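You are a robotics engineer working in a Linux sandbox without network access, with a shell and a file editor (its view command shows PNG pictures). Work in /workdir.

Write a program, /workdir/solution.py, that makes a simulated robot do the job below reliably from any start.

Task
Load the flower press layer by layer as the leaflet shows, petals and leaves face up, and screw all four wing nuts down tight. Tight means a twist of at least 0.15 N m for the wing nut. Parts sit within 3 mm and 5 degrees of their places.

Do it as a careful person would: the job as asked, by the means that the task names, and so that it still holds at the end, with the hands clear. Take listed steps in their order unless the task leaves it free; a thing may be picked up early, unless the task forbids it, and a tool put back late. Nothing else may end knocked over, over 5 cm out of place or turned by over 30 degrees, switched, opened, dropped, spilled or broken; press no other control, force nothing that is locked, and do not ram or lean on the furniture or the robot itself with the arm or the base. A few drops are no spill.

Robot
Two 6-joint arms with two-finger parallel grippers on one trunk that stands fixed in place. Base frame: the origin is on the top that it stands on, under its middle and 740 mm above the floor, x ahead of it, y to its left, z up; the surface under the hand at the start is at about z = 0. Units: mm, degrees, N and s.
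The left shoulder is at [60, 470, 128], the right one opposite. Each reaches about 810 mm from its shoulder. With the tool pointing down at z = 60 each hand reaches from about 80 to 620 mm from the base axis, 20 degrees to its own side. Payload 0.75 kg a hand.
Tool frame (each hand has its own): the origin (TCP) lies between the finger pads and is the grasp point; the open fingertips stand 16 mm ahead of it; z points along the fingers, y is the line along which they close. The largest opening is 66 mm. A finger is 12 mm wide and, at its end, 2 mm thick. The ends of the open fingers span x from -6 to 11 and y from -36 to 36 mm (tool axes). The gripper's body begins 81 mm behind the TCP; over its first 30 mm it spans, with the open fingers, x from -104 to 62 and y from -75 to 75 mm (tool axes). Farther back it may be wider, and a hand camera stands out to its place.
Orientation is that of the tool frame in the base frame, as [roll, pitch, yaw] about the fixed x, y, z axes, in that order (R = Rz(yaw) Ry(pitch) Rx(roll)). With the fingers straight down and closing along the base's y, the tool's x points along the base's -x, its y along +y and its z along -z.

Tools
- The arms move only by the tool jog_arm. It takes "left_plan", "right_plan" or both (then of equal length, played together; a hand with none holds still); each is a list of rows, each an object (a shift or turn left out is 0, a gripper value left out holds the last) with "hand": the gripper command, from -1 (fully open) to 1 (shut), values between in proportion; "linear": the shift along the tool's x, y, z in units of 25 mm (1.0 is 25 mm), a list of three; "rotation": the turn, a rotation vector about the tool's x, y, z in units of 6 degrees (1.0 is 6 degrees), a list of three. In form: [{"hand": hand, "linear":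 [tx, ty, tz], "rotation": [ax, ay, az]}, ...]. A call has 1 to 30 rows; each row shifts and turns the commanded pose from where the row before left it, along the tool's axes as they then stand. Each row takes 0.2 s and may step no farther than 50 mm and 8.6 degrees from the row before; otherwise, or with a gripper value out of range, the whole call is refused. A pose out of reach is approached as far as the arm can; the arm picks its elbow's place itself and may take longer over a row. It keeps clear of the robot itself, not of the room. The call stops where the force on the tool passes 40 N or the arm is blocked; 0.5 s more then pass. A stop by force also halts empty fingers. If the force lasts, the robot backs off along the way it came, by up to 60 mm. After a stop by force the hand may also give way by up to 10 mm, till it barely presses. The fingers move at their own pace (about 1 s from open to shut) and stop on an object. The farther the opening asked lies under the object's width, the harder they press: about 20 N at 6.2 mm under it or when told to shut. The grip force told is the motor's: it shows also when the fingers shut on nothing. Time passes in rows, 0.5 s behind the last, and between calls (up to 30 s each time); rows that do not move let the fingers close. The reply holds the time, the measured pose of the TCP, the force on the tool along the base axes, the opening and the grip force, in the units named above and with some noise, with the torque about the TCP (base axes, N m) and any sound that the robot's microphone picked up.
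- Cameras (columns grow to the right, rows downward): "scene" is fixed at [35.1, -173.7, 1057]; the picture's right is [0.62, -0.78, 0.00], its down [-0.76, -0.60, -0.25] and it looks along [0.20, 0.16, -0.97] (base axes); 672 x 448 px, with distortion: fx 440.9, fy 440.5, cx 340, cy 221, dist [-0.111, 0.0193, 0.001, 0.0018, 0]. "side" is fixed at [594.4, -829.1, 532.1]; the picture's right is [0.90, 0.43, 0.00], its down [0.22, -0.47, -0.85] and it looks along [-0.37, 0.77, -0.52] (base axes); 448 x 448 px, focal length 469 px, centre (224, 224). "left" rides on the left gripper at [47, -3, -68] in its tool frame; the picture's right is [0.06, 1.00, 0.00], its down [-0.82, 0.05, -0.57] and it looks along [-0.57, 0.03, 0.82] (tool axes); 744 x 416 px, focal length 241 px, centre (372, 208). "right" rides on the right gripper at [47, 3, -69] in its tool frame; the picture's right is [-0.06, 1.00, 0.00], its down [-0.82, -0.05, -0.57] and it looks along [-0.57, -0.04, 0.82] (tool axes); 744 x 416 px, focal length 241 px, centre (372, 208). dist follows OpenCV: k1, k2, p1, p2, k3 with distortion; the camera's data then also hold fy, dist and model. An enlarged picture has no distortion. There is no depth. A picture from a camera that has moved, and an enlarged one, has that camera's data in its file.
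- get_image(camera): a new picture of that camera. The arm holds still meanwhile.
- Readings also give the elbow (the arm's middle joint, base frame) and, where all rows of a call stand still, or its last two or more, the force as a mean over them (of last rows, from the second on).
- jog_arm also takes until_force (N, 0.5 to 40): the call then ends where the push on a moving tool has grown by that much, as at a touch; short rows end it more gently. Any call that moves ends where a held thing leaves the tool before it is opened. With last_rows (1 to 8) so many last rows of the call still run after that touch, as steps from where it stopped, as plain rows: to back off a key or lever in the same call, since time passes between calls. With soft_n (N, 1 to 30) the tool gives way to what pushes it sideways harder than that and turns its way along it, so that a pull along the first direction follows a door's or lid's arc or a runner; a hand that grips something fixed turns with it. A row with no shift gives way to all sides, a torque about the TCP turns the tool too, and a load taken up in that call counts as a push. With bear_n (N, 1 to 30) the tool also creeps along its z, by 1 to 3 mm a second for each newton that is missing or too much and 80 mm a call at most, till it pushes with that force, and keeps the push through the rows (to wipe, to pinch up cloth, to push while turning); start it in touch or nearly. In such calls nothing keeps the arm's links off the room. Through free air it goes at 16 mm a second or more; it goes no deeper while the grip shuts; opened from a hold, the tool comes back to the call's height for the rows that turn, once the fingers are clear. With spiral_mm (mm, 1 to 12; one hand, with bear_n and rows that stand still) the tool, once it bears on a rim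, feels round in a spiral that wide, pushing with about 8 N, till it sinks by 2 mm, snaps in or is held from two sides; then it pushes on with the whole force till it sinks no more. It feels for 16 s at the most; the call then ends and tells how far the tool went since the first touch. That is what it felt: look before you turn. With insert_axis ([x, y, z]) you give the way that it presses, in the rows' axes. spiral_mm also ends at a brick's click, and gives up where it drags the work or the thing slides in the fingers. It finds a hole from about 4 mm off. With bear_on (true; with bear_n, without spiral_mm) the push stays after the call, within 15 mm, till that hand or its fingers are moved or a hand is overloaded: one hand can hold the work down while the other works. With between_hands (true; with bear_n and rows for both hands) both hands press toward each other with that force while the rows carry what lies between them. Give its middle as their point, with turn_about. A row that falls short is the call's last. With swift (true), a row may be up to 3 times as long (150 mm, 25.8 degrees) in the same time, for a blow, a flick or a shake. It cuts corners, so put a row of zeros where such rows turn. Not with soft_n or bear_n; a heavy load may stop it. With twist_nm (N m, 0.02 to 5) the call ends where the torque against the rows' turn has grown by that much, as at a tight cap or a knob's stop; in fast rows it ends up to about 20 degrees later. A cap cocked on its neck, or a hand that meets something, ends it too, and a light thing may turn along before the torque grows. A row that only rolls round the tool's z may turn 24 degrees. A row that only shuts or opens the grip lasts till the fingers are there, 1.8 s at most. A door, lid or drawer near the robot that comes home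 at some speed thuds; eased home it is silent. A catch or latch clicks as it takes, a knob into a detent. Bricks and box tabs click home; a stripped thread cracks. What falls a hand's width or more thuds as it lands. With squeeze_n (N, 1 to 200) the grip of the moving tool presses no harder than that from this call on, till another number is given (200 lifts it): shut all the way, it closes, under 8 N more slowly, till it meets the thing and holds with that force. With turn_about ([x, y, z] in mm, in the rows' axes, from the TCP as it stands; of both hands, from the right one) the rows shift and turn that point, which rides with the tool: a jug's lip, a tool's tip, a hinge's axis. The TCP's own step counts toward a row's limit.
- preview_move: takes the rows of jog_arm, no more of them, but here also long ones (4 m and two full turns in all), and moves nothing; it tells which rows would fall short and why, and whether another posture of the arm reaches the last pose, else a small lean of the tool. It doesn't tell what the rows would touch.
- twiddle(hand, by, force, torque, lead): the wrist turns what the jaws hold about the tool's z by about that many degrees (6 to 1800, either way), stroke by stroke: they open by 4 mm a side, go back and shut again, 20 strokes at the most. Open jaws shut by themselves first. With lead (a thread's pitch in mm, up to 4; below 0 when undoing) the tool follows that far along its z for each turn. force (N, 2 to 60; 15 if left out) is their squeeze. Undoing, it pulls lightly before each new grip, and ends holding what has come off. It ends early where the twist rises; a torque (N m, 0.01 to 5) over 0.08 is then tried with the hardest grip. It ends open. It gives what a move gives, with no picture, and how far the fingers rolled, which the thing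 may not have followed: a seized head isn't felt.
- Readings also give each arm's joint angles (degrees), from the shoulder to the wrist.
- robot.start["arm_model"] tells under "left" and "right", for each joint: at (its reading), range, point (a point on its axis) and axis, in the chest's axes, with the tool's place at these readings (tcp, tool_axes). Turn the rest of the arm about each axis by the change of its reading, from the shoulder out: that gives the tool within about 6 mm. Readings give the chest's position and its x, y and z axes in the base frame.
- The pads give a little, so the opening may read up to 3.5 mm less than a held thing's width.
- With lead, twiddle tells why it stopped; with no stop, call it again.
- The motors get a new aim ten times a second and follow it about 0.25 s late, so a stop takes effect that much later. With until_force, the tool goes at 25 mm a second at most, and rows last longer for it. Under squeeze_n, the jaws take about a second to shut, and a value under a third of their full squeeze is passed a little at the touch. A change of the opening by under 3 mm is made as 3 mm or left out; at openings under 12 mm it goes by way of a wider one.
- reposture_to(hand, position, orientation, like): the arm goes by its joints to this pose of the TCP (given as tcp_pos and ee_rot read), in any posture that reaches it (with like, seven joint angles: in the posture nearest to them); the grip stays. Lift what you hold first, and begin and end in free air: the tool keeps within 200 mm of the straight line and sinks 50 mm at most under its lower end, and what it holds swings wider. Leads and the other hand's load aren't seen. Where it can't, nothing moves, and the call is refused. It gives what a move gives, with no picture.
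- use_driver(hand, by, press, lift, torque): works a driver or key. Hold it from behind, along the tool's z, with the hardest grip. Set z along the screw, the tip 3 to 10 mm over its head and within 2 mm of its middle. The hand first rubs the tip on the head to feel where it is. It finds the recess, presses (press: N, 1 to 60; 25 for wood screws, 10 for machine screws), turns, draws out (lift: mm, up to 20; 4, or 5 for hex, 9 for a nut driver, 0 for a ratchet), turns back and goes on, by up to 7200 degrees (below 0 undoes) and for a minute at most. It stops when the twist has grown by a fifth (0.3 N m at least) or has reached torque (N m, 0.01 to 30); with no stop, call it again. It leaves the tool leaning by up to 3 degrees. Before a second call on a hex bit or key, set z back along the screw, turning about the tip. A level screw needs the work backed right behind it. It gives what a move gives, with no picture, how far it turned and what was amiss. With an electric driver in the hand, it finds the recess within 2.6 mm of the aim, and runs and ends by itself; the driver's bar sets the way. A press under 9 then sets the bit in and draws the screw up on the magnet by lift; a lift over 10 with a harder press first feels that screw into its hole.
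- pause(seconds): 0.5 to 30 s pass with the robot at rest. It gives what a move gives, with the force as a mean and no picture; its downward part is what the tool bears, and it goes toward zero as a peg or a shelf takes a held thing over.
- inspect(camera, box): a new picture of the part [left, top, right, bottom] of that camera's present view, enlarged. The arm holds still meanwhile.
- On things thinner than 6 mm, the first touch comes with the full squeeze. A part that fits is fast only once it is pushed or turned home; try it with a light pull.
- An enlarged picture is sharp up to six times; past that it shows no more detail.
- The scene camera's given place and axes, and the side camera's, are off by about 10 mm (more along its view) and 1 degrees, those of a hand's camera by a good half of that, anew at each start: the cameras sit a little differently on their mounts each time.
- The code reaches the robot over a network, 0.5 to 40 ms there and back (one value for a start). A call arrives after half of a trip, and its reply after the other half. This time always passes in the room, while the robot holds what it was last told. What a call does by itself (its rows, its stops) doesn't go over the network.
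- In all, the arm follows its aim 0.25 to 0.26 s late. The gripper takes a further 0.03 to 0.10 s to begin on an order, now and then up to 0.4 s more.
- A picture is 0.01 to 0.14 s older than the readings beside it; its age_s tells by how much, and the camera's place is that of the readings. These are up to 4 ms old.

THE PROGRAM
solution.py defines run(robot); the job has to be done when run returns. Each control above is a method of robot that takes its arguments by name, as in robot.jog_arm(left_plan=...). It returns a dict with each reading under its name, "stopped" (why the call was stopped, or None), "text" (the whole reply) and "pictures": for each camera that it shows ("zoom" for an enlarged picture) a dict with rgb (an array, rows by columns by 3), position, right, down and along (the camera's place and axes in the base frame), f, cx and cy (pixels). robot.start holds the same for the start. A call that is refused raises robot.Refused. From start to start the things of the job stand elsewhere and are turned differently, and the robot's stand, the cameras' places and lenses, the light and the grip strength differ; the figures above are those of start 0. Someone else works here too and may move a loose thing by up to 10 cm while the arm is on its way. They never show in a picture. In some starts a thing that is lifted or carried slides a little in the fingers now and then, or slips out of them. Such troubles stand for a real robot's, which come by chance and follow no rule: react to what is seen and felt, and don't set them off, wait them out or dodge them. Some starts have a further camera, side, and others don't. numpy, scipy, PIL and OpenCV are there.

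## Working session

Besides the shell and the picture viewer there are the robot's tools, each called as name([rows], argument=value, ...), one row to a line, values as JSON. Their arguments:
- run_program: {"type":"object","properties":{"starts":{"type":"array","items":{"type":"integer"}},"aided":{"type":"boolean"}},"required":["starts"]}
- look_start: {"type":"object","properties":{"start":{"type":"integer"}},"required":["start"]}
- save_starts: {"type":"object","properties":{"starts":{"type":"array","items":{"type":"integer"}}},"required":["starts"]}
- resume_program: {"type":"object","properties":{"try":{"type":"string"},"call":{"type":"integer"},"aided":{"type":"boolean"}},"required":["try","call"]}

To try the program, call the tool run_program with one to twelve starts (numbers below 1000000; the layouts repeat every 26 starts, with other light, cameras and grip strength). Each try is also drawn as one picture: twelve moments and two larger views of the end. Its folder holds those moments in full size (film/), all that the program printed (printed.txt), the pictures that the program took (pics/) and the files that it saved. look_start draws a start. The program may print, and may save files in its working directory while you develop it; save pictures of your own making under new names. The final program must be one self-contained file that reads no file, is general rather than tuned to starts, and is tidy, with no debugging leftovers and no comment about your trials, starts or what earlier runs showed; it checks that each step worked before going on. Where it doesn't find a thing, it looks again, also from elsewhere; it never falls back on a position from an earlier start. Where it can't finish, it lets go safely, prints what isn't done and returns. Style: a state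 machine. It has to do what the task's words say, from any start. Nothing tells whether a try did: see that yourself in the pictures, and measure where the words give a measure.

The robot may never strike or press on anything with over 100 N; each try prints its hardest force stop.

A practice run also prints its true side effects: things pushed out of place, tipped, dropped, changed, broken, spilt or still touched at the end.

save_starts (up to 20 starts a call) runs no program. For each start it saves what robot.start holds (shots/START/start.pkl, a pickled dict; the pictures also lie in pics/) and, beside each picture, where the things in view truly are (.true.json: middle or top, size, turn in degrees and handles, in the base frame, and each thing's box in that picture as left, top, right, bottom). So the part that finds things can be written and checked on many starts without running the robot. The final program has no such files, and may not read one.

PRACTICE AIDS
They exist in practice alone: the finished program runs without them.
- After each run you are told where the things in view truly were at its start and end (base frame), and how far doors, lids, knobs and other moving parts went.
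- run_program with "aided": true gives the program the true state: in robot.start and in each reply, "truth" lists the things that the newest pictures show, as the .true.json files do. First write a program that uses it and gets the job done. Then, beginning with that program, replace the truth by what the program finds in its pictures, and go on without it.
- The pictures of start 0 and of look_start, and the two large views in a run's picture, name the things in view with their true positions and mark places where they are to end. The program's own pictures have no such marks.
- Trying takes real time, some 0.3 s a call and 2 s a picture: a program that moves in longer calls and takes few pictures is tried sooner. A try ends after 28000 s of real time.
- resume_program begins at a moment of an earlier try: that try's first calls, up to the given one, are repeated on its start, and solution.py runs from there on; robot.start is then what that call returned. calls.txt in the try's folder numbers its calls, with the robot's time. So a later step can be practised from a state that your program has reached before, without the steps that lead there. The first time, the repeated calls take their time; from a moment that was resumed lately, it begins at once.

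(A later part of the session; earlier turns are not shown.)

```bash
cd /workdir; cat src/a_geometry.py src/b_things.py
```

```text
import enum
import itertools
from collections import Counter
from typing import NamedTuple

import cv2
import numpy as np
from scipy.spatial import ConvexHull
from scipy.spatial.transform import Rotation

cv2.setNumThreads(1)

# ---------------------------------------------------------------------------
# Geometry. Poses are 4 x 4 matrices; lengths are in mm, angles in degrees.
# A twist is a shift followed by a rotation vector in radians.
# ---------------------------------------------------------------------------
UP = np.array([0.0, 0.0, 1.0])
DEG = np.pi / 180


def turn(axis, angle):
    """The pose that turns by an angle about the x (0), y (1) or z (2) axis."""
    c, s = np.cos(angle * DEG), np.sin(angle * DEG)
    i, j = (axis + 1) % 3, (axis + 2) % 3
    pose = np.eye(4)
    pose[i, i], pose[i, j], pose[j, i], pose[j, j] = c, -s, s, c
    return pose


def shift(x=0.0, y=0.0, z=0.0):
    pose = np.eye(4)
    pose[:3, 3] = x, y, z
    return pose


def level(x, y, z, yaw):
    """The pose of a thing that stands level."""
    return shift(x, y, z) @ turn(2, yaw)


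def inverse(pose):
    result = np.eye(4)
    result[:3, :3] = pose[:3, :3].T
    result[:3, 3] = -pose[:3, 3] @ pose[:3, :3]
    return result


def carry(pose, points):
    return np.asarray(points, float) @ pose[:3, :3].T + pose[:3, 3]


def from_twist(twist):
    pose = shift(*twist[:3])
    pose[:3, :3] = cv2.Rodrigues(np.array(twist[3:], float))[0]
    return pose


def to_twist(pose):
    return np.r_[pose[:3, 3], Rotation.from_matrix(pose[:3, :3]).as_rotvec()]


def adjoint(pose):
    """Takes twists from a frame's own axes to those in which its pose is given."""
    axes = pose[:3, :3]
    return np.block([[axes, np.cross(pose[:3, 3], axes.T).T], [np.zeros((3, 3)), axes]])


def yaw_of(pose):
    return bearing(pose[:2, 0])


def tilt_of(pose):
    return np.arccos(np.clip(pose[2, 2], -1, 1)) / DEG


def wrap(angle, period=360.0):
    return (angle + period / 2) % period - period / 2


def apart(a, b):
    """The horizontal distance between two poses or points."""
    a, b = (p[:2, 3] if np.ndim(p) == 2 else np.asarray(p)[:2] for p in (a, b))
    return np.hypot(*(a - b))


def bearing(vector):
    return np.arctan2(vector[1], vector[0]) / DEG


def levelled(pose, height=0):
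    """Takes the tilt out of a pose, leaving its point at a height in place."""
    return level(*(carry(pose, UP * height) - UP * height), yaw_of(pose))


def pointing_down(yaw, lean=0.0):
    """A tool orientation. The camera is on the side opposite to the yaw, and a
    positive lean takes the wrist to that side too."""
    return turn(2, yaw) @ turn(1, 180 - lean)


def rectangle(a, b):
    return np.array([(a, -b), (a, b), (-a, b), (-a, -b)], float)


def circle(radius, count=32):
    angles = np.arange(count) * 2 * np.pi / count
    return radius * np.c_[np.cos(angles), np.sin(angles)]


def at_height(outline, z):
    return np.c_[outline, np.full(len(outline), z)]


class Solid:
    """A convex body, given by its outlines at several heights."""

    def __init__(self, *layers, place=np.eye(4)):
        corners = carry(place, np.vstack([at_height(*layer) for layer in layers]))
        hull = ConvexHull(corners)
        self.corners = corners[hull.vertices]
        self.planes = np.unique(hull.equations.round(5), axis=0)

    def hides(self, eye, points, margin):
        """Tells for each point whether the body, grown by a margin, lies before it."""
        near = self.planes[:, :3] @ eye + self.planes[:, 3] - margin
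        far = points @ self.planes[:, :3].T + self.planes[:, 3] - margin
        crossing = near / np.where(near == far, 1e-9, near - far)
        enter = np.where((near > 0) & (far <= 0), crossing, 0).max(1)
        leave = np.where((near <= 0) & (far > 0), crossing, 1).min(1)
        return (enter < leave) & ~((near > 0) & (far > 0)).any(1)


def prism(outline, bottom, top, place=np.eye(4)):
    return Solid((outline, bottom), (outline, top), place=place)


class Shape:
    """What a camera sees of a thing: the outlines of its convex solids, and
    rims (outline, height), which show from above. Screens hide what lies
    behind them, but their own edges do not count."""

    def __init__(self, solids, rims=(), screens=()):
        self.solids, self.screens = solids, list(screens)
        self.rims = [at_height(*rim) for rim in rims]
        self.corners = np.vstack([solid.corners for solid in solids])

    def hides(self, eye, points, margin):
        return np.any([solid.hides(eye, points, margin) for solid in self.solids + self.screens], axis=0)


# ---------------------------------------------------------------------------
# The parts of the press, each with its origin under its middle, and the hand
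# ---------------------------------------------------------------------------
STUDS = rectangle(62, 28)[[0, 2, 1, 3]]
STUD_TOP = 73.3
BASE_TOP = 22.2
RACK_TOP = 16.0
PLANK = rectangle(75, 41)
SHEET = np.array([(73, -11), (73, 11), (54, 30), (-54, 30),
                  (-73, 11), (-73, -11), (-54, -30), (54, -30)], float)
WING = np.array([(6.3, 2.8), (11.2, 4.5), (16, 11.3), (16.35, 16.2), (14, 19), (9.2, 18), (5.1, 8.9)])
OPEN = 66.0
FINGERTIP = 16.0


def ring(radius, height, bevel=0.35, place=np.eye(4)):
    return Solid((circle(radius - bevel), 0), (circle(radius), bevel),
                 (circle(radius), height - bevel), (circle(radius - bevel), height), place=place)


def stud(place, bottom):
    return Solid((circle(3, 16), bottom), (circle(3, 16), STUD_TOP - 1.7), (circle(2.05, 16), STUD_TOP),
                 place=shift(*place))


def board_solids(bottom):
    knob = Solid((circle(8), 19.5), (circle(13), 24.5), (circle(13), 34.5), (circle(8.5), 38.5), place=shift(z=bottom))
    return [prism(PLANK, bottom, bottom + 12.7), knob]


def sheet(thickness):
    return Shape([prism(SHEET, 0, thickness)], [(SHEET, thickness)])


class Kind(NamedTuple):
    """A kind of part: its height, how wide the hand opens for it and how hard it squeezes."""
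    name: str
    shape: Shape
    height: float
    opening: float
    squeeze: float


CARD = Kind("card", sheet(3), 3, OPEN, 5)
PINK = Kind("pink blotter", sheet(2), 2, OPEN, 5)
GREEN = Kind("green blotter", sheet(2), 2, OPEN, 5)
WHITE = Kind("white blotter", sheet(2), 2, OPEN, 5)
PAD = Kind("pad", sheet(5), 5, OPEN, 5)
BOARD = Kind("top board", Shape(board_solids(0), [(PLANK, 12.7)]), 12.5, 50, 200)
COLLAR = Kind("collar", Shape([ring(9, 9)], [(circle(8.95), 8.7), (circle(4.5), 9)]), 9, 38, 12)
WINGS = [prism(WING, -1.45, 1.45, turn(2, side) @ turn(0, 90)) for side in (0, 180)]
NUT = Kind("wing nut", Shape([ring(7.05, 9.1)] + WINGS, [(circle(6.75), 9.1), (circle(3.9), 9.1)]), 19, 42, 12)
SHEETS = (CARD, PINK, GREEN, WHITE, PAD)
LEAFLET = (CARD, PINK, CARD, GREEN, CARD, WHITE, CARD, PAD, BOARD)
BASE = Shape([prism(PLANK, 0, 8.7), prism(PLANK, 8.7, BASE_TOP)] + [stud(place, BASE_TOP) for place in STUDS],
             [(PLANK, BASE_TOP)])

RADIUS = {COLLAR: 9, NUT: 7.05}
DROOP = 29.5  # degrees by which a lying nut may have tipped onto its wings


def lying(kind, x, droop):
    """The pose of a collar or wing nut that lies on the table along the x axis."""
    tipped = shift(9.1) @ turn(1, droop) @ shift(-9.1)
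    return shift(x) @ tipped @ shift(z=RADIUS[kind]) @ turn(2, 90) @ turn(0, 90)


class Part:
    """A loose part, and where it was last seen."""

    def __init__(self, kind, pose):
        self.kind, self.pose = kind, pose

    @property
    def shape(self):
        return self.kind.shape

    @property
    def lies(self):
        return tilt_of(self.pose) > 45

    @property
    def on_table(self):
        return self.kind not in SHEETS or self.pose[2, 3] < RACK_TOP - 3

    @property
    def droop(self):
        return DROOP if tilt_of(self.pose) > 90 + DROOP / 2 else 0

    @property
    def opening(self):
        return 45 if self.lies and self.kind is NUT else self.kind.opening

    @property
    def frame(self):
        """The frame that grips refer to: level, unless the part rests aslant."""
        if self.lies:
            return level(*self.pose[:2, 3], 0, bearing(self.pose[:2, 2]))
        return self.pose if self.kind in LEAFLET and tilt_of(self.pose) > 3 else levelled(self.pose)

    @property
    def grips(self):
        """The ways to grip the part, each with a bias against it."""
        kind = self.kind
        if kind in LEAFLET:
            return [(2 * abs(lean), turn(2, flip) @ layer_grip(kind, lean)) for flip in (0, 180) for lean in (0, -12, 12)]
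        if self.droop:
            return [(abs(lean + 14) / 4, side_grip(kind, yaw, lean if yaw == 0 else -lean))
                    for yaw in (0, 180) for lean in range(-28, 1, 7)]
        if self.lies:
            by_ends = 60 if kind is NUT else 37
            return [(0, tipping_grip(kind))] + [(abs(lean) / 4 + (by_ends if yaw % 180 else 15), side_grip(kind, yaw, lean))
                                                for yaw in range(0, 360, 90) for lean in (-28, -21, -14, -7, 0, 14, 28)]
        return [(lean and 12 + abs(lean) / 3, upright_grip(kind, yaw, lean))
                for yaw in range(0, 360, 15 if kind is COLLAR else 180) for lean in range(30, -31, -10)]


class Press:
    """The base and what is on it. Collars and nuts are kept by the number of their stud;
    loose nuts have been started but not yet run down."""

    def __init__(self, layers=(), pose=None):
        self.pose = pose
        self.layers, self.collars, self.nuts, self.loose = list(layers), set(), {}, []

    @property
    def wanted(self):
        """The kind of part that goes on next, if there is one."""
        if BOARD not in self.layers:
            return LEAFLET[len(self.layers)]
        return COLLAR if len(self.collars) < 4 else NUT if len(self.nuts) < 4 else None

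    @property
    def free_stud(self):
        """The number of the stud that the next collar or nut goes on."""
        return min(set(range(4)) - set(self.collars if self.wanted is COLLAR else self.nuts))

    @property
    def progress(self):
        return len(self.layers) + len(self.collars) + len(self.nuts)

    @property
    def top(self):
        return BASE_TOP + sum(kind.height - 0.15 for kind in self.layers)

    def stud(self, number):
        return self.pose @ shift(*STUDS[number])

    def add(self, number, pose):
        """The wanted collar or nut is on a stud."""
        if self.wanted is COLLAR:
            self.collars.add(number)
        else:
            self.nuts[number] = inverse(self.pose) @ pose
            self.loose.append(number)

    def remove(self, number):
        """A loose nut has come off."""
        del self.nuts[number]
        self.loose.remove(number)

    @property
    def shape(self):
        if not self.layers:
            return BASE
        if BOARD not in self.layers:
            return Shape(BASE.solids, [(PLANK, BASE_TOP)], [prism(SHEET * [1.01, 1.03], BASE_TOP, self.top)])
        under = self.top - BOARD.height
        screens = [prism(SHEET, BASE_TOP, under)]
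        screens += [ring(10, 9, place=shift(*STUDS[k], self.top)) for k in self.collars]
        screens += [ring(17, 26, place=shift(*STUDS[k], self.top + COLLAR.height)) for k in self.nuts]
        return Shape(BASE.solids[:2] + [stud(place, self.top) for place in STUDS] + board_solids(under),
                     [(PLANK, self.top)], screens)


def fingers(gap, with_roots=False):
    """The fingers in the tool's frame."""
    def section(back, front, inner, outer, side):
        return np.array([(x, side * (gap / 2 + y)) for x in (back, front) for y in (inner, outer)])

    solids = [Solid((section(-1.0, 8.8, 0, 1.8, side), FINGERTIP), (section(-17.7, 15.1, 4.3, 29.5, side), -30))
              for side in (1, -1)]
    if with_roots:
        solids += [prism(section(-30, 20, 6, 120, side), -58, -27) for side in (1, -1)]
    return Shape(solids)


def lattice(pitch, *sections):
    """Points that fill a body given by its sections (z, x from and to, y from and to)."""
    def spaced(first, last):
        return np.linspace(first, last, 2 + int(np.max(np.abs(np.subtract(last, first))) // pitch))

    return np.array([(x, y, z) for first, last in zip(sections, sections[1:]) for z, *box in spaced(first, last)
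                     for x in spaced(*box[:2]) for y in spaced(*box[2:])])


FINGER_POINTS = np.vstack([lattice(4.5, (16, -1, 9, 0, 2), (-5, -10, 12, 2, 15)),
                           lattice(9, (-5, -10, 12, 2, 15), (-30, -22, 18, 4, 30))])
HAND_POINTS = np.vstack([lattice(18, (-32, -22, 22, -62, 62), (-70, -22, 22, -62, 62)),
                         lattice(18, (-75, -30, 30, -75, 75), (-105, -30, 30, -75, 75)),
                         lattice(18, (-68, 35, 64, -15, 15), (-98, 35, 64, -15, 15)),
                         lattice(18, (-88, -122, -112, -24, 24), (-115, -137, -50, -24, 24), (-150, -100, -45, -24, 24)),
                         lattice(30, (-110, -40, 40, -40, 40), (-250, -40, 40, -40, 40))])


def finger_points(gap):
    return np.vstack([(FINGER_POINTS + [0, gap / 2, 0]) * [1, side, 1] for side in (1, -1)])


def pinch(height, yaw, lean, depth):
    """A grip whose fingertips reach a depth past a point above a part's origin."""
    return shift(z=height) @ pointing_down(yaw, lean) @ shift(-4, 0, depth - FINGERTIP)


def layer_grip(kind, lean=0):
    """Sheets are taken by their long edges, the board by its knob."""
    return pinch(27, 90, lean - 12, 7) if kind is BOARD else pinch(kind.height / 2, 0, lean - 22, 3.5)


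def side_grip(kind, yaw, lean):
    """A grip on a lying collar or nut, with the fingertips just clear of the table.
    Across its axis, a nut is taken by its wing tips."""
    along = 14 if kind is NUT and yaw % 180 == 0 else 4.5
    grip = shift(along, 0, RADIUS[kind]) @ pointing_down(yaw, lean) @ shift(-4 - lean / 14, 0, -10)
    lowest = carry(grip, finger_points(0))[:, 2].min()
    return grip @ shift(z=(lowest - 0.8) / np.cos(lean * DEG))


def body_grip(yaw, height, lean=0):
    """A grip on the body of an upright nut, with its wings between the fingers."""
    return shift(z=height + max(lean / 8, -lean / 24)) @ pointing_down(yaw, lean) @ shift(-1.5, 0, -FINGERTIP)


def upright_grip(kind, yaw, lean):
    return pinch(4.5, yaw, lean, 3) if kind is COLLAR else body_grip(yaw, 1.5, lean)


def grounded(tool, load):
    """A tool pose, raised or lowered till the lowest of some points (tool frame) is just over the table."""
    return shift(z=0.5 - carry(tool, load)[:, 2].min()) @ tool


def tipping_grip(kind):
    """The grip from which the wrist can tip a lying part upright."""
    return side_grip(kind, 0, -28)
```

```bash
cd /workdir; cat src/c_shot.py src/d_kin.py
```

```text
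# ---------------------------------------------------------------------------
# Fitting a shape to the edges in a picture
# ---------------------------------------------------------------------------
class Shot:
    """A picture of a hand camera, with the joint readings at which it was taken."""

    def __init__(self, picture, joints, camera):
        self.rgb = np.asarray(picture["rgb"])
        self.focal = picture["f"]
        self.middle = np.array([picture["cx"], picture["cy"]]) - 0.5
        self.joints, self.camera = joints, camera
        self.colours = np.log(cv2.GaussianBlur(self.rgb.astype(np.float32), (0, 0), 0.8) + 12)
        self.clear = np.zeros(self.rgb.shape[:2], np.uint8)
        self.clear[3:-3, 3:-3] = 1

    def pixels(self, points):
        """Where points, given in the camera's frame, show."""
        return points[:, :2] / np.maximum(points[:, 2:], 1) * self.focal + self.middle

    def point(self, pixel, z):
        """The point at a height that shows at a pixel."""
        ray = self.camera[:3, :3] @ np.r_[(pixel - self.middle) / self.focal, 1]
        return self.camera[:3, 3] + ray * (z - self.camera[2, 3]) / min(ray[2], -0.3)

    def silhouette(self, shape, pose, margin=0):
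        mask = np.zeros_like(self.clear)
        view = inverse(self.camera) @ pose
        for solid in shape.solids:
            hull = cv2.convexHull(np.rint(self.pixels(carry(view, solid.corners))).astype(np.int32))
            cv2.fillConvexPoly(mask, hull, 1)
            if margin:
                cv2.polylines(mask, [hull], True, 1, 2 * int(margin) + 1)
        return mask

    def cover(self, shape, pose, margin):
        """Leaves out what a thing in the foreground hides."""
        self.clear &= 1 - self.silhouette(shape, pose, 2 + margin * self.focal / 100)

    def sample(self, pixels, image=None):
        return cv2.remap(self.colours if image is None else image, pixels.astype(np.float32), None,
                         cv2.INTER_LINEAR, borderMode=cv2.BORDER_REPLICATE)

    def top_view(self, corner, size, cell, z):
        """The colours on a level grid, and which of its cells are in plain view."""
        cells = np.indices(size).reshape(2, -1).T
        points = carry(inverse(self.camera), at_height(corner + cells * cell, z))
        return self.sample(self.pixels(points).reshape(*size, 2)), self.shows(points).reshape(size)

    def shows(self, points):
        """Tells which points, given in the camera's frame, are in plain view."""
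        size = self.clear.shape
        pixels = np.rint(np.clip(self.pixels(points), 0, (size[1] - 1, size[0] - 1))).astype(int)
        return (points[:, 2] > 10) & (self.clear[pixels[:, 1], pixels[:, 0]] > 0)


class Edges:
    """Points along the visible edges of a shape in a given view (its pose in
    the camera's frame), and how strong an edge the picture has across each."""

    def __init__(self, shot, shape, view, reach, warm):
        self.shot = shot
        eye = inverse(view)[:3, 3]
        loops = [solid.corners[cv2.convexHull(shot.pixels(carry(view, solid.corners)).astype(np.float32),
                                              returnPoints=False)[:, 0]] for solid in shape.solids]
        outer = sum(map(len, loops))
        loops += [rim for rim in shape.rims if eye[2] > rim[0, 2]]
        first, last = np.vstack(loops), np.vstack([np.roll(loop, -1, axis=0) for loop in loops])
        spans = shot.pixels(carry(view, last)) - shot.pixels(carry(view, first))
        lengths = np.linalg.norm(spans, axis=1) + 1e-9
        ends = np.cumsum(np.minimum(lengths, 2000))
        along = np.arange(1, ends[-1], max(4, ends[-1] / 700))
        piece = np.searchsorted(ends, along)
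        part = (ends[piece] - along) / np.minimum(lengths, 2000)[piece]
        points = last[piece] + (first - last)[piece] * part[:, None]
        seen = shot.shows(carry(view, points))
        seen[seen] = ~shape.hides(eye, points[seen], -0.25)
        if warm:
            seen &= piece < outer
        self.points, self.loops = points[seen], np.repeat(np.arange(len(loops)), list(map(len, loops)))[piece[seen]]
        tangents = (spans / lengths[:, None])[piece[seen]]
        self.normals = np.c_[tangents[:, 1], -tangents[:, 0]]
        self.start = shot.pixels(carry(view, self.points))
        if len(self.points) < 12:
            return
        self.step = max(0.5, reach / 40)
        self.offsets = np.arange(-reach, reach + 1e-6, self.step)
        across = self.start[:, None] + self.normals[:, None] * self.offsets[:, None]
        colours = sum(shot.sample(across + tangents[:, None] * k) for k in (-1.5, 0, 1.5)) / 3
        slope = np.gradient(colours, axis=1) / min(self.step, 1.5)
        strength = np.maximum(slope[..., 1] - slope[..., 0], 0) * 2 if warm else np.linalg.norm(slope, axis=2)
        self.strength = strength / (strength + 0.06)
        before, here, after = strength[:, :-2], strength[:, 1:-1], strength[:, 2:]
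        self.peaks = np.where((here >= before) & (here > after) & (here > 0.012), self.strength[:, 1:-1], 0)
        self.places = self.offsets[1:-1] + self.step / 2 * np.clip(
            (before - after) / np.minimum(before - 2 * here + after, -1e-9), -1, 1)

    def slopes(self, view):
        """How far each point moves across its edge for a twist of the shape."""
        points = carry(view, self.points)
        depth = points[:, 2:]
        pull = np.c_[self.normals / depth, -(self.normals * points[:, :2]).sum(1, keepdims=True) / depth ** 2]
        pull = self.shot.focal * pull @ view[:3, :3]
        return np.c_[pull, np.cross(self.points, pull)]

    def misses(self, view, doubt):
        """The way from each point to the likeliest edge, and that edge's strength."""
        moved = ((self.shot.pixels(carry(view, self.points)) - self.start) * self.normals).sum(1)
        ways = self.places - moved[:, None]
        likely = self.peaks * np.exp(-0.5 * (ways / doubt) ** 2)
        best = np.arange(len(ways)), likely.argmax(1)
        return ways[best], np.where(likely[best] > 1e-6, self.peaks[best], 0)

    def search(self, view, twists, blur):
        """The twist, out of many, that lays the points on the strongest edges."""
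        size = 2 * int(blur / self.step) + 1
        strength = cv2.blur(cv2.dilate(self.peaks, np.ones((1, size))), (size, 1))
        index = np.rint((twists @ self.slopes(view).T - self.offsets[1]) / self.step).astype(int)
        return twists[strength[np.arange(len(strength)), np.clip(index, 0, strength.shape[1] - 1)].mean(1).argmax()]


class Fit:
    """A shape's pose in a picture. The guess may be off by a slack (mm) along
    the table and by a slack_yaw about the vertical; beyond that, its doubt
    (mm along and across the table, degrees of tilt and of yaw) holds it. The
    score is the share of the edges found, in the direction where it is least."""

    def __init__(self, shot, shape, guess, slack=3.0, slack_yaw=3.0, doubt=(3, 1, 0.5, 3), warm=False):
        self.shot, self.score, self.count = shot, 0.0, 0
        self.view = self.guess = inverse(shot.camera) @ guess
        scale = shot.focal / max(self.view[2, 3], 30)
        size = np.linalg.norm(shape.corners[:, :2], axis=1).max()
        to_own = np.kron(np.eye(2), guess[:3, :3].T)
        spread = np.array(doubt)[[0, 0, 1, 2, 2, 3]] * [1, 1, 1, DEG, DEG, DEG]
        self.prior = to_own @ np.diag(spread ** -2.0) @ to_own.T
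        if slack:
            swing = slack_yaw * DEG * size
            edges = Edges(shot, shape, self.view, (1.4 * slack + swing + 1) * scale, warm)
            if len(edges.points) < 12:
                return
            pitch = max(slack / 8, 0.7 / scale)
            steps = np.arange(-slack, slack + pitch / 2, pitch)
            yaws = np.linspace(-slack_yaw, slack_yaw, 2 * min(int(swing / pitch), 6) + 1) if swing > pitch else [0]
            twists = np.array(list(itertools.product(steps, steps, [0], [0], [0], np.multiply(yaws, DEG)))) @ to_own.T
            self.view = self.guess = self.view @ from_twist(edges.search(self.view, twists, 0.6 * pitch * scale))
            self.refine(shape, max(3, (pitch + 0.4 * doubt[1] + 0.5 * spread[3] * size) * scale), warm)
        for width in (max(3, 0.7 * scale), 2):
            self.refine(shape, width, False)

    def refine(self, shape, width, warm):
        edges = Edges(self.shot, shape, self.view, 2.5 * width + 1, warm)
        self.score, self.count = 0.0, len(edges.points)
        if self.count < 12:
            return
        for doubt in np.geomspace(width, max(1, width / 4), 6):
            ways, strength = edges.misses(self.view, doubt)
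            slopes = edges.slopes(self.view)
            weights = strength / (1 + (ways / doubt) ** 2) ** 2 / (3 * doubt ** 2)
            self.information = slopes.T @ (slopes * weights[:, None])
            pull = slopes.T @ (weights * ways) + self.prior @ to_twist(inverse(self.view) @ self.guess)
            self.view = self.view @ from_twist(np.linalg.solve(self.information + self.prior, pull))
        ways, strength = edges.misses(self.view, 1.5)
        near = max(1.2, 0.25 * self.shot.focal / self.view[2, 3])
        self.hits = (abs(ways) < near) & (strength > 0.25)
        weights = (edges.normals @ circle(1, 16)[:8].T) ** 2
        self.score, self.edges = (self.hits @ weights / (weights.sum(0) + 1)).min(), edges

    def share(self, loops):
        """The share of the edges found on some of the shape's solids."""
        return self.hits[np.isin(self.edges.loops, loops)].sum() / (np.isin(self.edges.loops, loops).sum() + 1)

    @property
    def pose(self):
        return self.shot.camera @ self.view


# ---------------------------------------------------------------------------
# The arms' kinematics, and their calibration on the press base and the fingers
# ---------------------------------------------------------------------------
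SHOULDERS = {"left": np.array([60, 470, 128.1]), "right": np.array([60, -470, 128.1])}
SENSES = {"left": np.array([-1, 1, 1, -1, 1, -1]), "right": np.ones(6)}
JOINT_AXES = (2, 1, 1, 0, 1, 0)
LINKS = (np.eye(4), shift(60, 0, 300) @ turn(1, -90), shift(300), np.eye(4), np.eye(4), shift(199.8) @ turn(1, 90))
JOINT_LOW = {"left": np.array([-170, -20, 30, -130, 25, -166]), "right": np.array([-170, -40, 30, -130, 25, -166])}
JOINT_HIGH = np.array([170, 66, 156, 130, 122, 166])
EASY_LOW = np.array([-170, -15, 62, -60, 38, -150])
EASY_HIGH = np.array([170, 50, 146, 60, 108, 150])


def forward(side, joints):
    """The tool's pose, and the twist (base frame) that a degree of each joint gives."""
    pose = shift(*SHOULDERS[side])
    axes, points = np.empty((6, 3)), np.empty((6, 3))
    for k, (axis, sense, link) in enumerate(zip(JOINT_AXES, SENSES[side], LINKS)):
        axes[k], points[k] = pose[:3, axis] * sense * DEG, pose[:3, 3]
        pose = pose @ turn(axis, joints[k] * sense) @ link
    return pose, np.hstack([np.cross(points, axes), axes]).T


def backward(side, tool):
    """The joint angles for a tool pose, with the elbow up; None if it is too far."""
    wrist = tool[:3, 3] - 199.8 * tool[:3, 2] - SHOULDERS[side]
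    upper, fore, far = np.hypot(60, 300), 300, np.linalg.norm(wrist)
    if not 50 < far < upper + fore:
        return None
    offset = np.arctan2(60, 300) / DEG
    waist = np.arctan2(wrist[1], wrist[0]) / DEG
    lift = np.arccos((upper ** 2 + far ** 2 - fore ** 2) / (2 * upper * far)) + np.arcsin(wrist[2] / far)
    shoulder = 90 - lift / DEG - offset
    elbow = np.arccos((far ** 2 - upper ** 2 - fore ** 2) / (2 * upper * fore)) / DEG + offset
    rest = (turn(1, 90 - shoulder - elbow) @ turn(2, -waist) @ tool @ turn(1, -90))[:3, :3]
    roll = np.arctan2(rest[1, 0], -rest[2, 0]) / DEG
    pitch = np.arccos(np.clip(rest[0, 0], -1, 1)) / DEG
    twist = np.arctan2(rest[0, 1], rest[0, 2]) / DEG
    return np.array([waist, shoulder, elbow, roll, pitch, twist]) * SENSES[side]


def strain(joints):
    """How many degrees the joints are beyond the range in which the arm works well."""
    return np.maximum(np.maximum(EASY_LOW - joints, joints - EASY_HIGH), 0).sum()


class Body:
    """How an arm truly stands for its joint readings. The errors are those of
    the joints' zeros (6), of their sag (6), of the camera's mount (6) and of
    the arm's foot (3)."""

    SPREAD = np.r_[2, 2, 2, 5, 5, 5, 0.01, 0.4, 0.4, 0.6, 0.6, 0.01, 5, 5, 5, [0.6 * DEG] * 3, 1.5, 1.5, 1]

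    def __init__(self, side, given_mount):
        self.side, self.given_mount = side, given_mount
        self.errors = np.zeros(21)

    @property
    def mount(self):
        return self.given_mount @ from_twist(self.errors[12:18])

    def levers(self, joints):
        tool, twists = forward(self.side, joints)
        weight = carry(tool, [0, 0, -100])
        return -(twists[2] + np.cross(twists[3:].T, weight)[:, 2]) / DEG / 500

    def true_joints(self, joints):
        return joints + self.errors[:6] + self.errors[6:12] * self.levers(joints)

    def tool(self, joints):
        return shift(*self.errors[18:]) @ forward(self.side, self.true_joints(joints))[0]

    def joints(self, tool):
        """The readings at which the tool truly has this pose; None if it is too far."""
        true = backward(self.side, shift(*-self.errors[18:]) @ tool)
        if true is None:
            return None
        return 2 * true - self.errors[:6] - self.true_joints(true - self.errors[:6])

    def camera_slopes(self, joints):
        """The camera's pose, and its twist (base frame) for each of the errors."""
        twists = forward(self.side, self.true_joints(joints))[1]
        camera = self.tool(joints) @ self.mount
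        return camera, np.hstack([twists, twists * self.levers(joints), adjoint(camera), np.eye(6)[:, :3]])


class Calibration:
    """Finds both arms' errors from views of the fingers and of the base."""

    SHAKE = np.diag([0.25] * 3 + [0.08 * DEG] * 3) ** 2

    def __init__(self, bodies):
        self.bodies = bodies
        self.places = []
        self.views = []

    def new_place(self, pose):
        """The base stands somewhere new."""
        self.places.append(level(pose[0, 3], pose[1, 3], 0, yaw_of(pose)))
        self.solve()

    def count(self, body):
        """How many views of the base agree for an arm."""
        return sum(view[0] is body and view[4] is not None and misfit < 40
                   for view, misfit in zip(self.views, self.misfits))

    def gain(self, body, joints, distance):
        """How much a view of the base from there would tell."""
        slopes = np.zeros((6, len(self.covariance)))
        own = slopes[:, 21 * self.bodies.index(body):][:, :21]
        own[:] = adjoint(inverse(self.places[-1])) @ body.camera_slopes(joints)[1]
        slopes[[0, 1, 5], [-3, -2, -1]] = -1
        noise = self.SHAKE * (distance / 190) ** 2
        return np.linalg.slogdet(np.eye(6) + np.linalg.solve(noise, slopes @ self.covariance @ slopes.T))[1]

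    def add(self, body, fit, of_base):
        there = adjoint(inverse(fit.view))
        noise = there @ self.SHAKE @ there.T * (1 if of_base else 0.2)
        weight = np.linalg.solve(np.eye(6) + fit.information @ noise, fit.information)
        self.views.append((body, fit.shot.joints, fit.view, weight, len(self.places) - 1 if of_base else None))
        self.solve()

    def solve(self):
        size = 21 * len(self.bodies)
        stiffness = np.r_[np.tile(Body.SPREAD, len(self.bodies)) ** -2.0, np.full(3 * len(self.places), 1e-6)]
        for scale in (1e4, 300, 30, 15):
            normal = np.diag(stiffness)
            pull = -stiffness * np.concatenate([body.errors for body in self.bodies] + [np.zeros(3)] * len(self.places))
            self.misfits = []
            for body, joints, view, weight, place in self.views:
                slopes = np.zeros((6, len(stiffness)))
                own = slopes[:, 21 * self.bodies.index(body):][:, :21]
                if place is None:
                    miss = to_twist(body.mount @ view)
                    own[:, 12:18] = -adjoint(body.mount)
                else:
                    camera, twists = body.camera_slopes(joints)
                    miss = to_twist(inverse(self.places[place]) @ camera @ view)
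                    own[:] = -adjoint(inverse(self.places[place])) @ twists
                    slopes[[0, 1, 5], size + 3 * place + np.arange(3)] = 1
                self.misfits.append(miss @ weight @ miss)
                weighted = slopes.T @ weight / (1 + self.misfits[-1] / scale)
                normal += weighted @ slopes
                pull += weighted @ miss
            step = np.linalg.solve(normal, pull)
            for body, change in zip(self.bodies, step[:size].reshape(-1, 21)):
                body.errors += change
            for place, (x, y, yaw) in enumerate(step[size:].reshape(-1, 3)):
                self.places[place] = self.places[place] @ level(x, y, 0, yaw / DEG)
        self.covariance = np.linalg.inv(normal)
```

```bash
cd /workdir; cat src/e_a_room.py src/e_b_arm.py
```

```text
# ---------------------------------------------------------------------------
# A map of how high things stand on the table
# ---------------------------------------------------------------------------
MAST = np.array([-12.0, 0.0])
LEFT_WALL = 600


def off_mat(shot):
    """Tells which pixels show something else than the mat, the least red thing there is."""
    redness = shot.colours[..., 0] - shot.colours[..., 1]
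    return (redness > np.percentile(redness[shot.clear > 0], 20) + 0.11).astype(np.uint8)


def disc(radius):
    return cv2.getStructuringElement(cv2.MORPH_ELLIPSE, (2 * radius + 1, 2 * radius + 1))


class Room:
    """The table is free where it has been seen bare. What else has been seen is
    taken to be as high as the rack, or to rise like the leaflet at the far side."""

    CORNER, SIZE, CELL = np.array([-150.0, -800.0]), (360, 640), 2.5
    CLUTTER, UNSEEN, NEAR_SIDE, FAR_SIDE = 25, 90, 100, 480
    ROBOT = [(0, 0, 46, 36), (0, 0, 33, 76)] + [(60, y, *size) for y in (470, -470) for size in ((122, 12), (68, 200))]

    def __init__(self):
        self.x, self.y = self.CORNER[:, None, None] + np.indices(self.SIZE) * self.CELL
        self.forget()
        self.build()

    def forget(self):
        self.seen, self.bare = np.zeros(self.SIZE, bool), np.zeros(self.SIZE, bool)

    def carve(self, shot, things):
        """Learns from a picture; the table under and behind the known things is bare."""
        covered = off_mat(shot)
        for thing in things:
            covered &= 1 - shot.silhouette(thing.shape, thing.pose, shot.focal / 70)
        points = carry(inverse(shot.camera), np.c_[self.x.ravel(), self.y.ravel(), np.zeros(self.x.size)])
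        seen = (shot.shows(points) & (points[:, 2] < 650)).reshape(self.SIZE)
        covered = shot.sample(shot.pixels(points).reshape(*self.SIZE, 2), covered.astype(np.float32)) > 0.5
        covered = cv2.morphologyEx((covered & seen).astype(np.uint8), cv2.MORPH_OPEN, disc(1))
        self.seen |= seen
        self.bare |= seen & (cv2.morphologyEx(covered, cv2.MORPH_CLOSE, disc(5)) == 0)

    def build(self):
        low = self.seen | (self.x < self.NEAR_SIDE)
        heights = np.where(self.bare, 0, np.where(low, self.CLUTTER, self.UNSEEN)).astype(np.float32)
        for row in np.flatnonzero(self.x[:, 0] > self.FAR_SIDE):
            heights[row] = np.where(self.bare[row], 0, np.maximum(heights[row], heights[row - 1] + 1.5 * self.CELL))
        for x, y, radius, height in self.ROBOT:
            heights[(np.hypot(self.x - x, self.y - y) < radius) & ~self.bare] = height
        self.fixed = heights
        self.space = cv2.distanceTransform((heights == 0).astype(np.uint8), cv2.DIST_L2, 5) * self.CELL
        self.furnish([])

    def furnish(self, things):
        """Draws the things that the hand has to keep clear of."""
        heights = self.fixed.copy()
        solids = [carry(thing.pose, solid.corners) for thing in things
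                  for solid in thing.shape.solids + thing.shape.screens]
        for corners in solids:
            layer = np.zeros(self.SIZE, np.float32)
            cv2.fillConvexPoly(layer, cv2.convexHull(np.fliplr(self.cells(corners)).astype(np.int32)), corners[:, 2].max())
            np.maximum(heights, layer, out=heights)
        self.tight, self.snug, self.wide = (cv2.dilate(heights, disc(cells)) for cells in (1, 3, 7))

    def cells(self, points):
        return np.clip(np.rint((points[..., :2] - self.CORNER) / self.CELL).astype(int), 0, np.subtract(self.SIZE, 1))

    def at(self, grid, points):
        cells = self.cells(points)
        return grid[cells[..., 0], cells[..., 1]]

    def intrusion(self, points, margin):
        """How far points come into a margin over the things, or near the mast or the wall."""
        over = (3 * self.at(self.snug, points) + self.at(self.wide, points)) / 4 + margin - points[:, 2]
        beside = np.maximum(32 + margin - np.linalg.norm(points[:, :2], axis=1), points[:, 1] - LEFT_WALL)
        return max(0, over.max(), beside.max())

    def crowding(self, points, floor):
        """How many finger points are in things that stand higher than a floor."""
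        heights = self.at(self.tight, points)
        return ((heights > floor) & (heights + 1 > points[:, 2])).sum()


# ---------------------------------------------------------------------------
# Moving an arm and looking with its camera
# ---------------------------------------------------------------------------
class Trouble(Exception):
    """A step did not work."""


def camera_of(picture):
    pose = shift(*picture["position"])
    pose[:3, :3] = Rotation.from_matrix(np.c_[picture["right"], picture["down"], picture["along"]]).as_matrix()
    return pose


def eased(count):
    """Shares of a way, row by row, that begin and end gently."""
    share = np.arange(1, count + 1) / count
    return share ** 2 * (3 - 2 * share)


class Arm:
    """One arm. Its aim is the joint angles last commanded. The joints trail the
    aim by a lag, which is steady as long as the tool keeps going down; so every
    exact move comes from above. Its load is the part that it carries, and its
    hold that part's pose in the tool's frame."""

    APPROACH = (0.6, 1, 1, 0.65, 0.35, 0.15, 0.04, 0, 0)
    USUAL_LAG = np.array([0, 0.5, 0, 0, 0.2, 0])
    HUB = np.array([35, 0, 90, 0, 90])

    def __init__(self, robot, side, room):
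        self.robot, self.side, self.room = robot, side, room
        self.opening = OPEN
        self.load, self.hold, self.width = None, None, 0
        self.lag = self.USUAL_LAG
        self.read(robot.start)
        self.aim, self.aim_known = self.joints - self.lag, False
        picture = robot.get_image(camera=side)["pictures"][side]
        self.body = Body(side, inverse(forward(side, self.joints)[0]) @ camera_of(picture))
        self.lens = picture["f"], np.array([picture["cx"], picture["cy"]]), np.flip(picture["rgb"].shape[:2])

    def read(self, reply):
        told = shift(*reply[self.side + "_tcp_pos"])
        told[:3, :3] = Rotation.from_euler("xyz", reply[self.side + "_ee_rot"], degrees=True).as_matrix()
        self.joints = backward(self.side, told)
        if self.joints is None:
            self.joints = np.delete(reply[self.side + "_joint angles"], 2)
        self.gap = reply[self.side + "_finger_gap"]
        self.force = np.array(reply[self.side + "_wrist_force"])
        self.torque = np.array(reply[self.side + "_torque"])

    @property
    def tool(self):
        return self.body.tool(self.joints)

    @property
    def goal(self):
        return self.body.tool(self.aim + self.lag)

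    @property
    def carried(self):
        """The pose of the load."""
        return self.tool @ self.hold

    @property
    def holds(self):
        """Whether the fingers are still as far apart as when they took the load."""
        return self.load is not None and self.gap > max(5, self.width - 3)

    def solve(self, tool):
        """The readings for a tool pose; None where the arm cannot take it."""
        joints = self.body.joints(tool)
        if joints is None or (joints < JOINT_LOW[self.side]).any() or (joints > JOINT_HIGH).any():
            return None
        return joints

    def effort(self, tool, gap=OPEN, floor=0):
        """How ill a tool pose suits the arm and the room; infinite if it is out of reach."""
        joints = self.solve(tool)
        if joints is None:
            return np.inf
        return (strain(joints) + 5 * self.room.intrusion(carry(tool, HAND_POINTS), 4)
                + 3 * self.room.crowding(carry(tool, finger_points(gap)), floor))

    def permits(self, tool):
        """Asks the robot whether the arm may come down to a tool pose that is near its own body."""
        way = min(((np.r_[place[:2], 0] - tool[:3, 3]) * [1, 1, 0] for place in (MAST, SHOULDERS[self.side])),
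                  key=np.linalg.norm)
        if np.linalg.norm(way) > 190:
            return True
        joints = self.body.joints(shift(*way * 4 / np.linalg.norm(way)) @ tool)
        stops = [self.aim, np.r_[self.HUB, joints[5]], self.raised(joints, 90), joints]
        rows = [self.row(*ends) for first, last in zip(stops, stops[1:])
                for ends in itertools.pairwise(np.linspace(first, last, 7))]
        return "short" not in self.robot.preview_move(**{self.side + "_plan": rows})["text"]

    def need(self, tool):
        joints = self.solve(tool)
        if joints is None:
            raise Trouble(f"the {self.side} arm cannot reach {np.rint(tool[:3, 3])}")
        return joints

    def over(self, tool, height):
        """A tool pose raised by a height, or by as much of it as the arm can."""
        tools = (shift(z=z) @ tool for z in np.linspace(height, 0, 5))
        return next((higher for higher in tools if self.solve(higher) is not None), tool)

    def row(self, first, last):
        """The row that takes the arm from one joint aim to another."""
        step = to_twist(inverse(forward(self.side, first)[0]) @ forward(self.side, last)[0])
        return {"hand": float(1 - 2 * self.opening / OPEN), "linear": (step[:3] / 25).round(6).tolist(),
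                "rotation": (step[3:] / DEG / 6).round(6).tolist()}

    def send(self, aims, **options):
        """Plays joint aims, a row for each. Returns why the arm stopped short, or None."""
        rows = []
        for aim in aims:
            whole = to_twist(inverse(forward(self.side, self.aim)[0]) @ forward(self.side, aim)[0])
            only_roll = abs(aim - self.aim)[:5].max() < 1e-9
            count = 1 + int(max(np.linalg.norm(whole[:3]) / 46, np.linalg.norm(whole[3:]) / DEG / (23 if only_roll else 8.2)))
            rows += [self.row(*ends) for ends in itertools.pairwise(np.linspace(self.aim, aim, count + 1))]
            self.aim = aim
        for first in range(0, len(rows), 30):
            reply = self.robot.jog_arm(**{self.side + "_plan": rows[first:first + 30]}, **options)
            self.read(reply)
            if reply["stopped"] or abs(self.joints - self.aim).max() > 6:
                self.aim, self.aim_known = self.joints, False
                return reply["stopped"] or "the arm fell short"
        return None

    def play(self, aims):
        stopped = self.send(aims)
        if stopped:
            raise Trouble(stopped)

    def renew_aim(self):
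        """A stop leaves the commanded pose uncertain; in free air it is set anew."""
        if not self.aim_known:
            told = forward(self.side, self.aim)[0]
            try:
                self.read(self.robot.reposture_to(
                    hand=self.side, position=told[:3, 3].tolist(), like=np.insert(self.aim, 2, 0).tolist(),
                    orientation=Rotation.from_matrix(told[:3, :3]).as_euler("xyz", degrees=True).tolist()))
                self.aim_known = True
            except self.robot.Refused:
                pass

    def line(self, tool, pace):
        """Aims along a straight line to a tool pose, at about so many mm a row."""
        first = self.goal
        way, swing = tool[:3, 3] - first[:3, 3], to_twist(inverse(first) @ tool) * [0, 0, 0, 1, 1, 1]
        count = 3 + int(max(np.linalg.norm(way) / pace, np.linalg.norm(swing) / DEG / 5))
        aims = []
        for share in eased(count):
            joints = self.body.joints(shift(*way * share) @ first @ from_twist(swing * share))
            if joints is None or (joints < JOINT_LOW[self.side] - 7)[1:3].any():
                break
            aims.append(joints - self.lag)
        return aims or [self.aim]

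    def rise(self, height, pace=25):
        """Lifts the tool straight up to a height, or as far as the arm allows."""
        if self.tool[2, 3] < height - 8:
            self.play(self.line(shift(z=height + 8 - self.goal[2, 3]) @ self.goal, pace))
            self.renew_aim()

    def swing(self, joints, rest=0):
        """Goes by the joints, which bows the way upward and outward."""
        target = joints - self.lag
        poses = [forward(self.side, aim)[0] for aim in np.linspace(self.aim, target, 7)]
        steps = np.array([to_twist(inverse(a) @ b) for a, b in zip(poses, poses[1:])])
        count = 3 + int(6 * max(np.linalg.norm(steps[:, :3], axis=1).max() / 30,
                                np.linalg.norm(steps[:, 3:], axis=1).max() / DEG / 5.4))
        legs = 1 + count // 28
        for end in np.linspace(self.aim, target, legs + 1)[1:]:
            aims = self.aim + np.outer(eased(min(28, count // legs + 2 * (legs > 1))), end - self.aim)
            self.play(list(aims) + [end] * (rest if np.allclose(end, target) else 0))

    def raised(self, joints, height):
        """The joints with the tool at a height or above. Where the arm cannot take it
        straight up, it goes toward the middle of the arm's reach, or the arm tips back."""
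        tool = self.body.tool(joints)
        lift, reach = height - tool[2, 3], apart(tool, SHOULDERS[self.side])
        if lift <= 0:
            return joints
        inward = (tool[:3, 3] - SHOULDERS[self.side]) * [1, 1, 0] * (330 / reach - 1)
        options = (self.solve(shift(*UP * lift + inward * share) @ tool) for share in (0, 0.15, 0.3, 0.5))
        tipped = np.maximum(joints - [0, lift / reach / DEG, 0, 0, 0, 0], JOINT_LOW[self.side])
        return next((option for option in options if option is not None), tipped)

    def route(self, joints):
        """The lowest way to some joints on which hand and load are clear of all things."""
        points = [HAND_POINTS, finger_points(self.gap)[::3]]
        if self.load:
            corners = carry(self.hold, self.load.shape.corners)
            points += [np.linspace(corners, corners.mean(0), 4).reshape(-1, 3)]
        points, here = np.vstack(points), self.aim + self.lag
        hubs = [np.r_[self.HUB, roll] for roll in (here[5], joints[5])]
        best = np.inf, None
        for height, by_hub in itertools.product((40, 60, 80, 100, 120, 145, 170, 200, 240), (False, True)):
            detour = height / 20 + 12 * by_hub
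            if detour < best[0]:
                stops = [self.raised(here, height), *hubs * by_hub, self.raised(joints, height)]
                way = np.vstack([np.linspace(a, b, 2 + int(abs((b - a) * [3, 3, 3, 1, 1, 1]).max() / 7))
                                 for a, b in zip(stops, stops[1:])])
                risk = sum(self.room.intrusion(carry(self.body.tool(q), points), 28) for q in way)
                best = min(best, (detour + risk / 2, stops), key=lambda option: option[0])
        return best[1]

    def travel(self, tool):
        """Goes to a tool pose, over all things on the way, and comes to rest."""
        joints = self.need(tool)
        stops = self.route(joints)
        height = self.body.tool(stops[0])[2, 3]
        self.rise(height)
        self.renew_aim()
        self.lag = self.USUAL_LAG
        for stop in stops[int(self.tool[2, 3] > height - 15):]:
            if min(abs(stop - joints).max(), abs(stop - self.aim - self.lag).max()) > 0.5:
                self.swing(stop)
        self.swing(joints, rest=2)
        self.lag = (self.joints - self.aim) * [0, 1, 1, 0, 1, 0]

    def settle(self, tool, tolerance=0.7, tries=6):
        """Comes down to a tool pose again and again, learning the lag, till it is there."""
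        joints = self.need(tool)
        above = self.solve(shift(z=32) @ tool)
        lift = np.zeros(6) if above is None else above - joints
        lift[1] = min(lift[1], -2.5)
        for attempt in range(tries):
            self.play([joints - self.lag + lift * share for share in self.APPROACH])
            lag, miss = self.joints - self.aim, self.tool[:3, 3] - tool[:3, 3]
            if np.hypot(*miss[:2]) < tolerance and abs(miss[2]) < 3:
                break
            self.lag = self.lag + (lag - self.lag) * (0.5 if attempt else 0.8)
        self.lag = lag

    def lower(self, tool, pace=9, **options):
        """Goes on down to a tool pose. Returns why it stopped short, or None."""
        aims = self.line(tool, pace)
        return self.send(aims + aims[-1:], **options)

    def creep(self, tool, pace=9):
        """Like lower, but the last mm are made step by step, and only till the tool touches."""
        friction = max(self.force[2], 3)
        stopped = self.lower(shift(z=3) @ tool, pace)
        for _ in range(6):
            over = self.tool[2, 3] - tool[2, 3]
            if stopped or over < 0.6 or self.force[2] > friction + 3.5:
                break
            stopped = self.send(self.line(shift(z=-min(over, 1.5)) @ self.goal, pace)[-1:])
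        return stopped

    def ease(self):
        """Takes the downward push off the tool; the joints' friction keeps it in place."""
        for _ in range(3):
            self.play(self.line(shift(z=4) @ self.goal, 9)[-1:])
            if self.force[2] < 2.5:
                break

    def lift_off(self):
        """Rises a little by the shoulder alone; the fingers swerve when all joints turn back at once."""
        self.play([self.aim - [0, angle, 0, 0, 0, 0] for angle in (1, 2, 3)])

    def stand_off(self, margin):
        """Draws the load out to a margin from the arm's own foot, where it could catch in rising."""
        corners = (carry(self.carried, self.load.shape.corners) - SHOULDERS[self.side]) * [1, 1, 0]
        nearest = min(corners, key=np.linalg.norm)
        if np.linalg.norm(nearest) < margin:
            self.play(self.line(shift(*nearest * (margin / np.linalg.norm(nearest) - 1)) @ self.goal, 8))

    def grip(self, opening, **options):
        self.opening = opening
        return self.send([self.aim], **options)

    def shoot(self, points=None, box=None):
        """A picture: the whole view, a box of it, or the part around some points."""
        focal, middle, size = self.lens
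        if points is not None:
            seen = carry(inverse(self.tool @ self.body.mount), points)
            pixels = np.clip(seen[:, :2] / np.maximum(seen[:, 2:], 20) * focal + middle, 0, size)
            half = np.clip(max(np.ptp(pixels, axis=0) / size), 1 / 6, 1) * size / 2
            centre = np.clip((pixels.min(0) + pixels.max(0)) / 2, half, size - half)
            box = np.r_[centre - half, centre + half] if half[0] < 0.45 * size[0] else None
        if box is None:
            picture = self.robot.get_image(camera=self.side)["pictures"][self.side]
        else:
            picture = self.robot.inspect(camera=self.side, box=[float(v) for v in box])["pictures"]["zoom"]
        shot = Shot(picture, self.joints, self.tool @ self.body.mount)
        shot.cover(fingers(self.gap, True), self.tool, 1)
        return shot

    def shoot_at(self, shape, pose, margin):
        """A picture of a thing and of a margin around it."""
        corners = carry(pose, shape.corners)
        return self.shoot(np.vstack([corners + offset for offset in at_height(rectangle(margin, margin), 0)]))

    def viewpoint(self, point, yaw, lean, distance):
        """The tool pose that has a point in the middle of the camera's free field."""
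        tool = pointing_down(yaw, lean)
        return shift(*(point - carry(tool @ self.body.mount, np.array([0, -0.45, 0.893]) * distance))) @ tool
```

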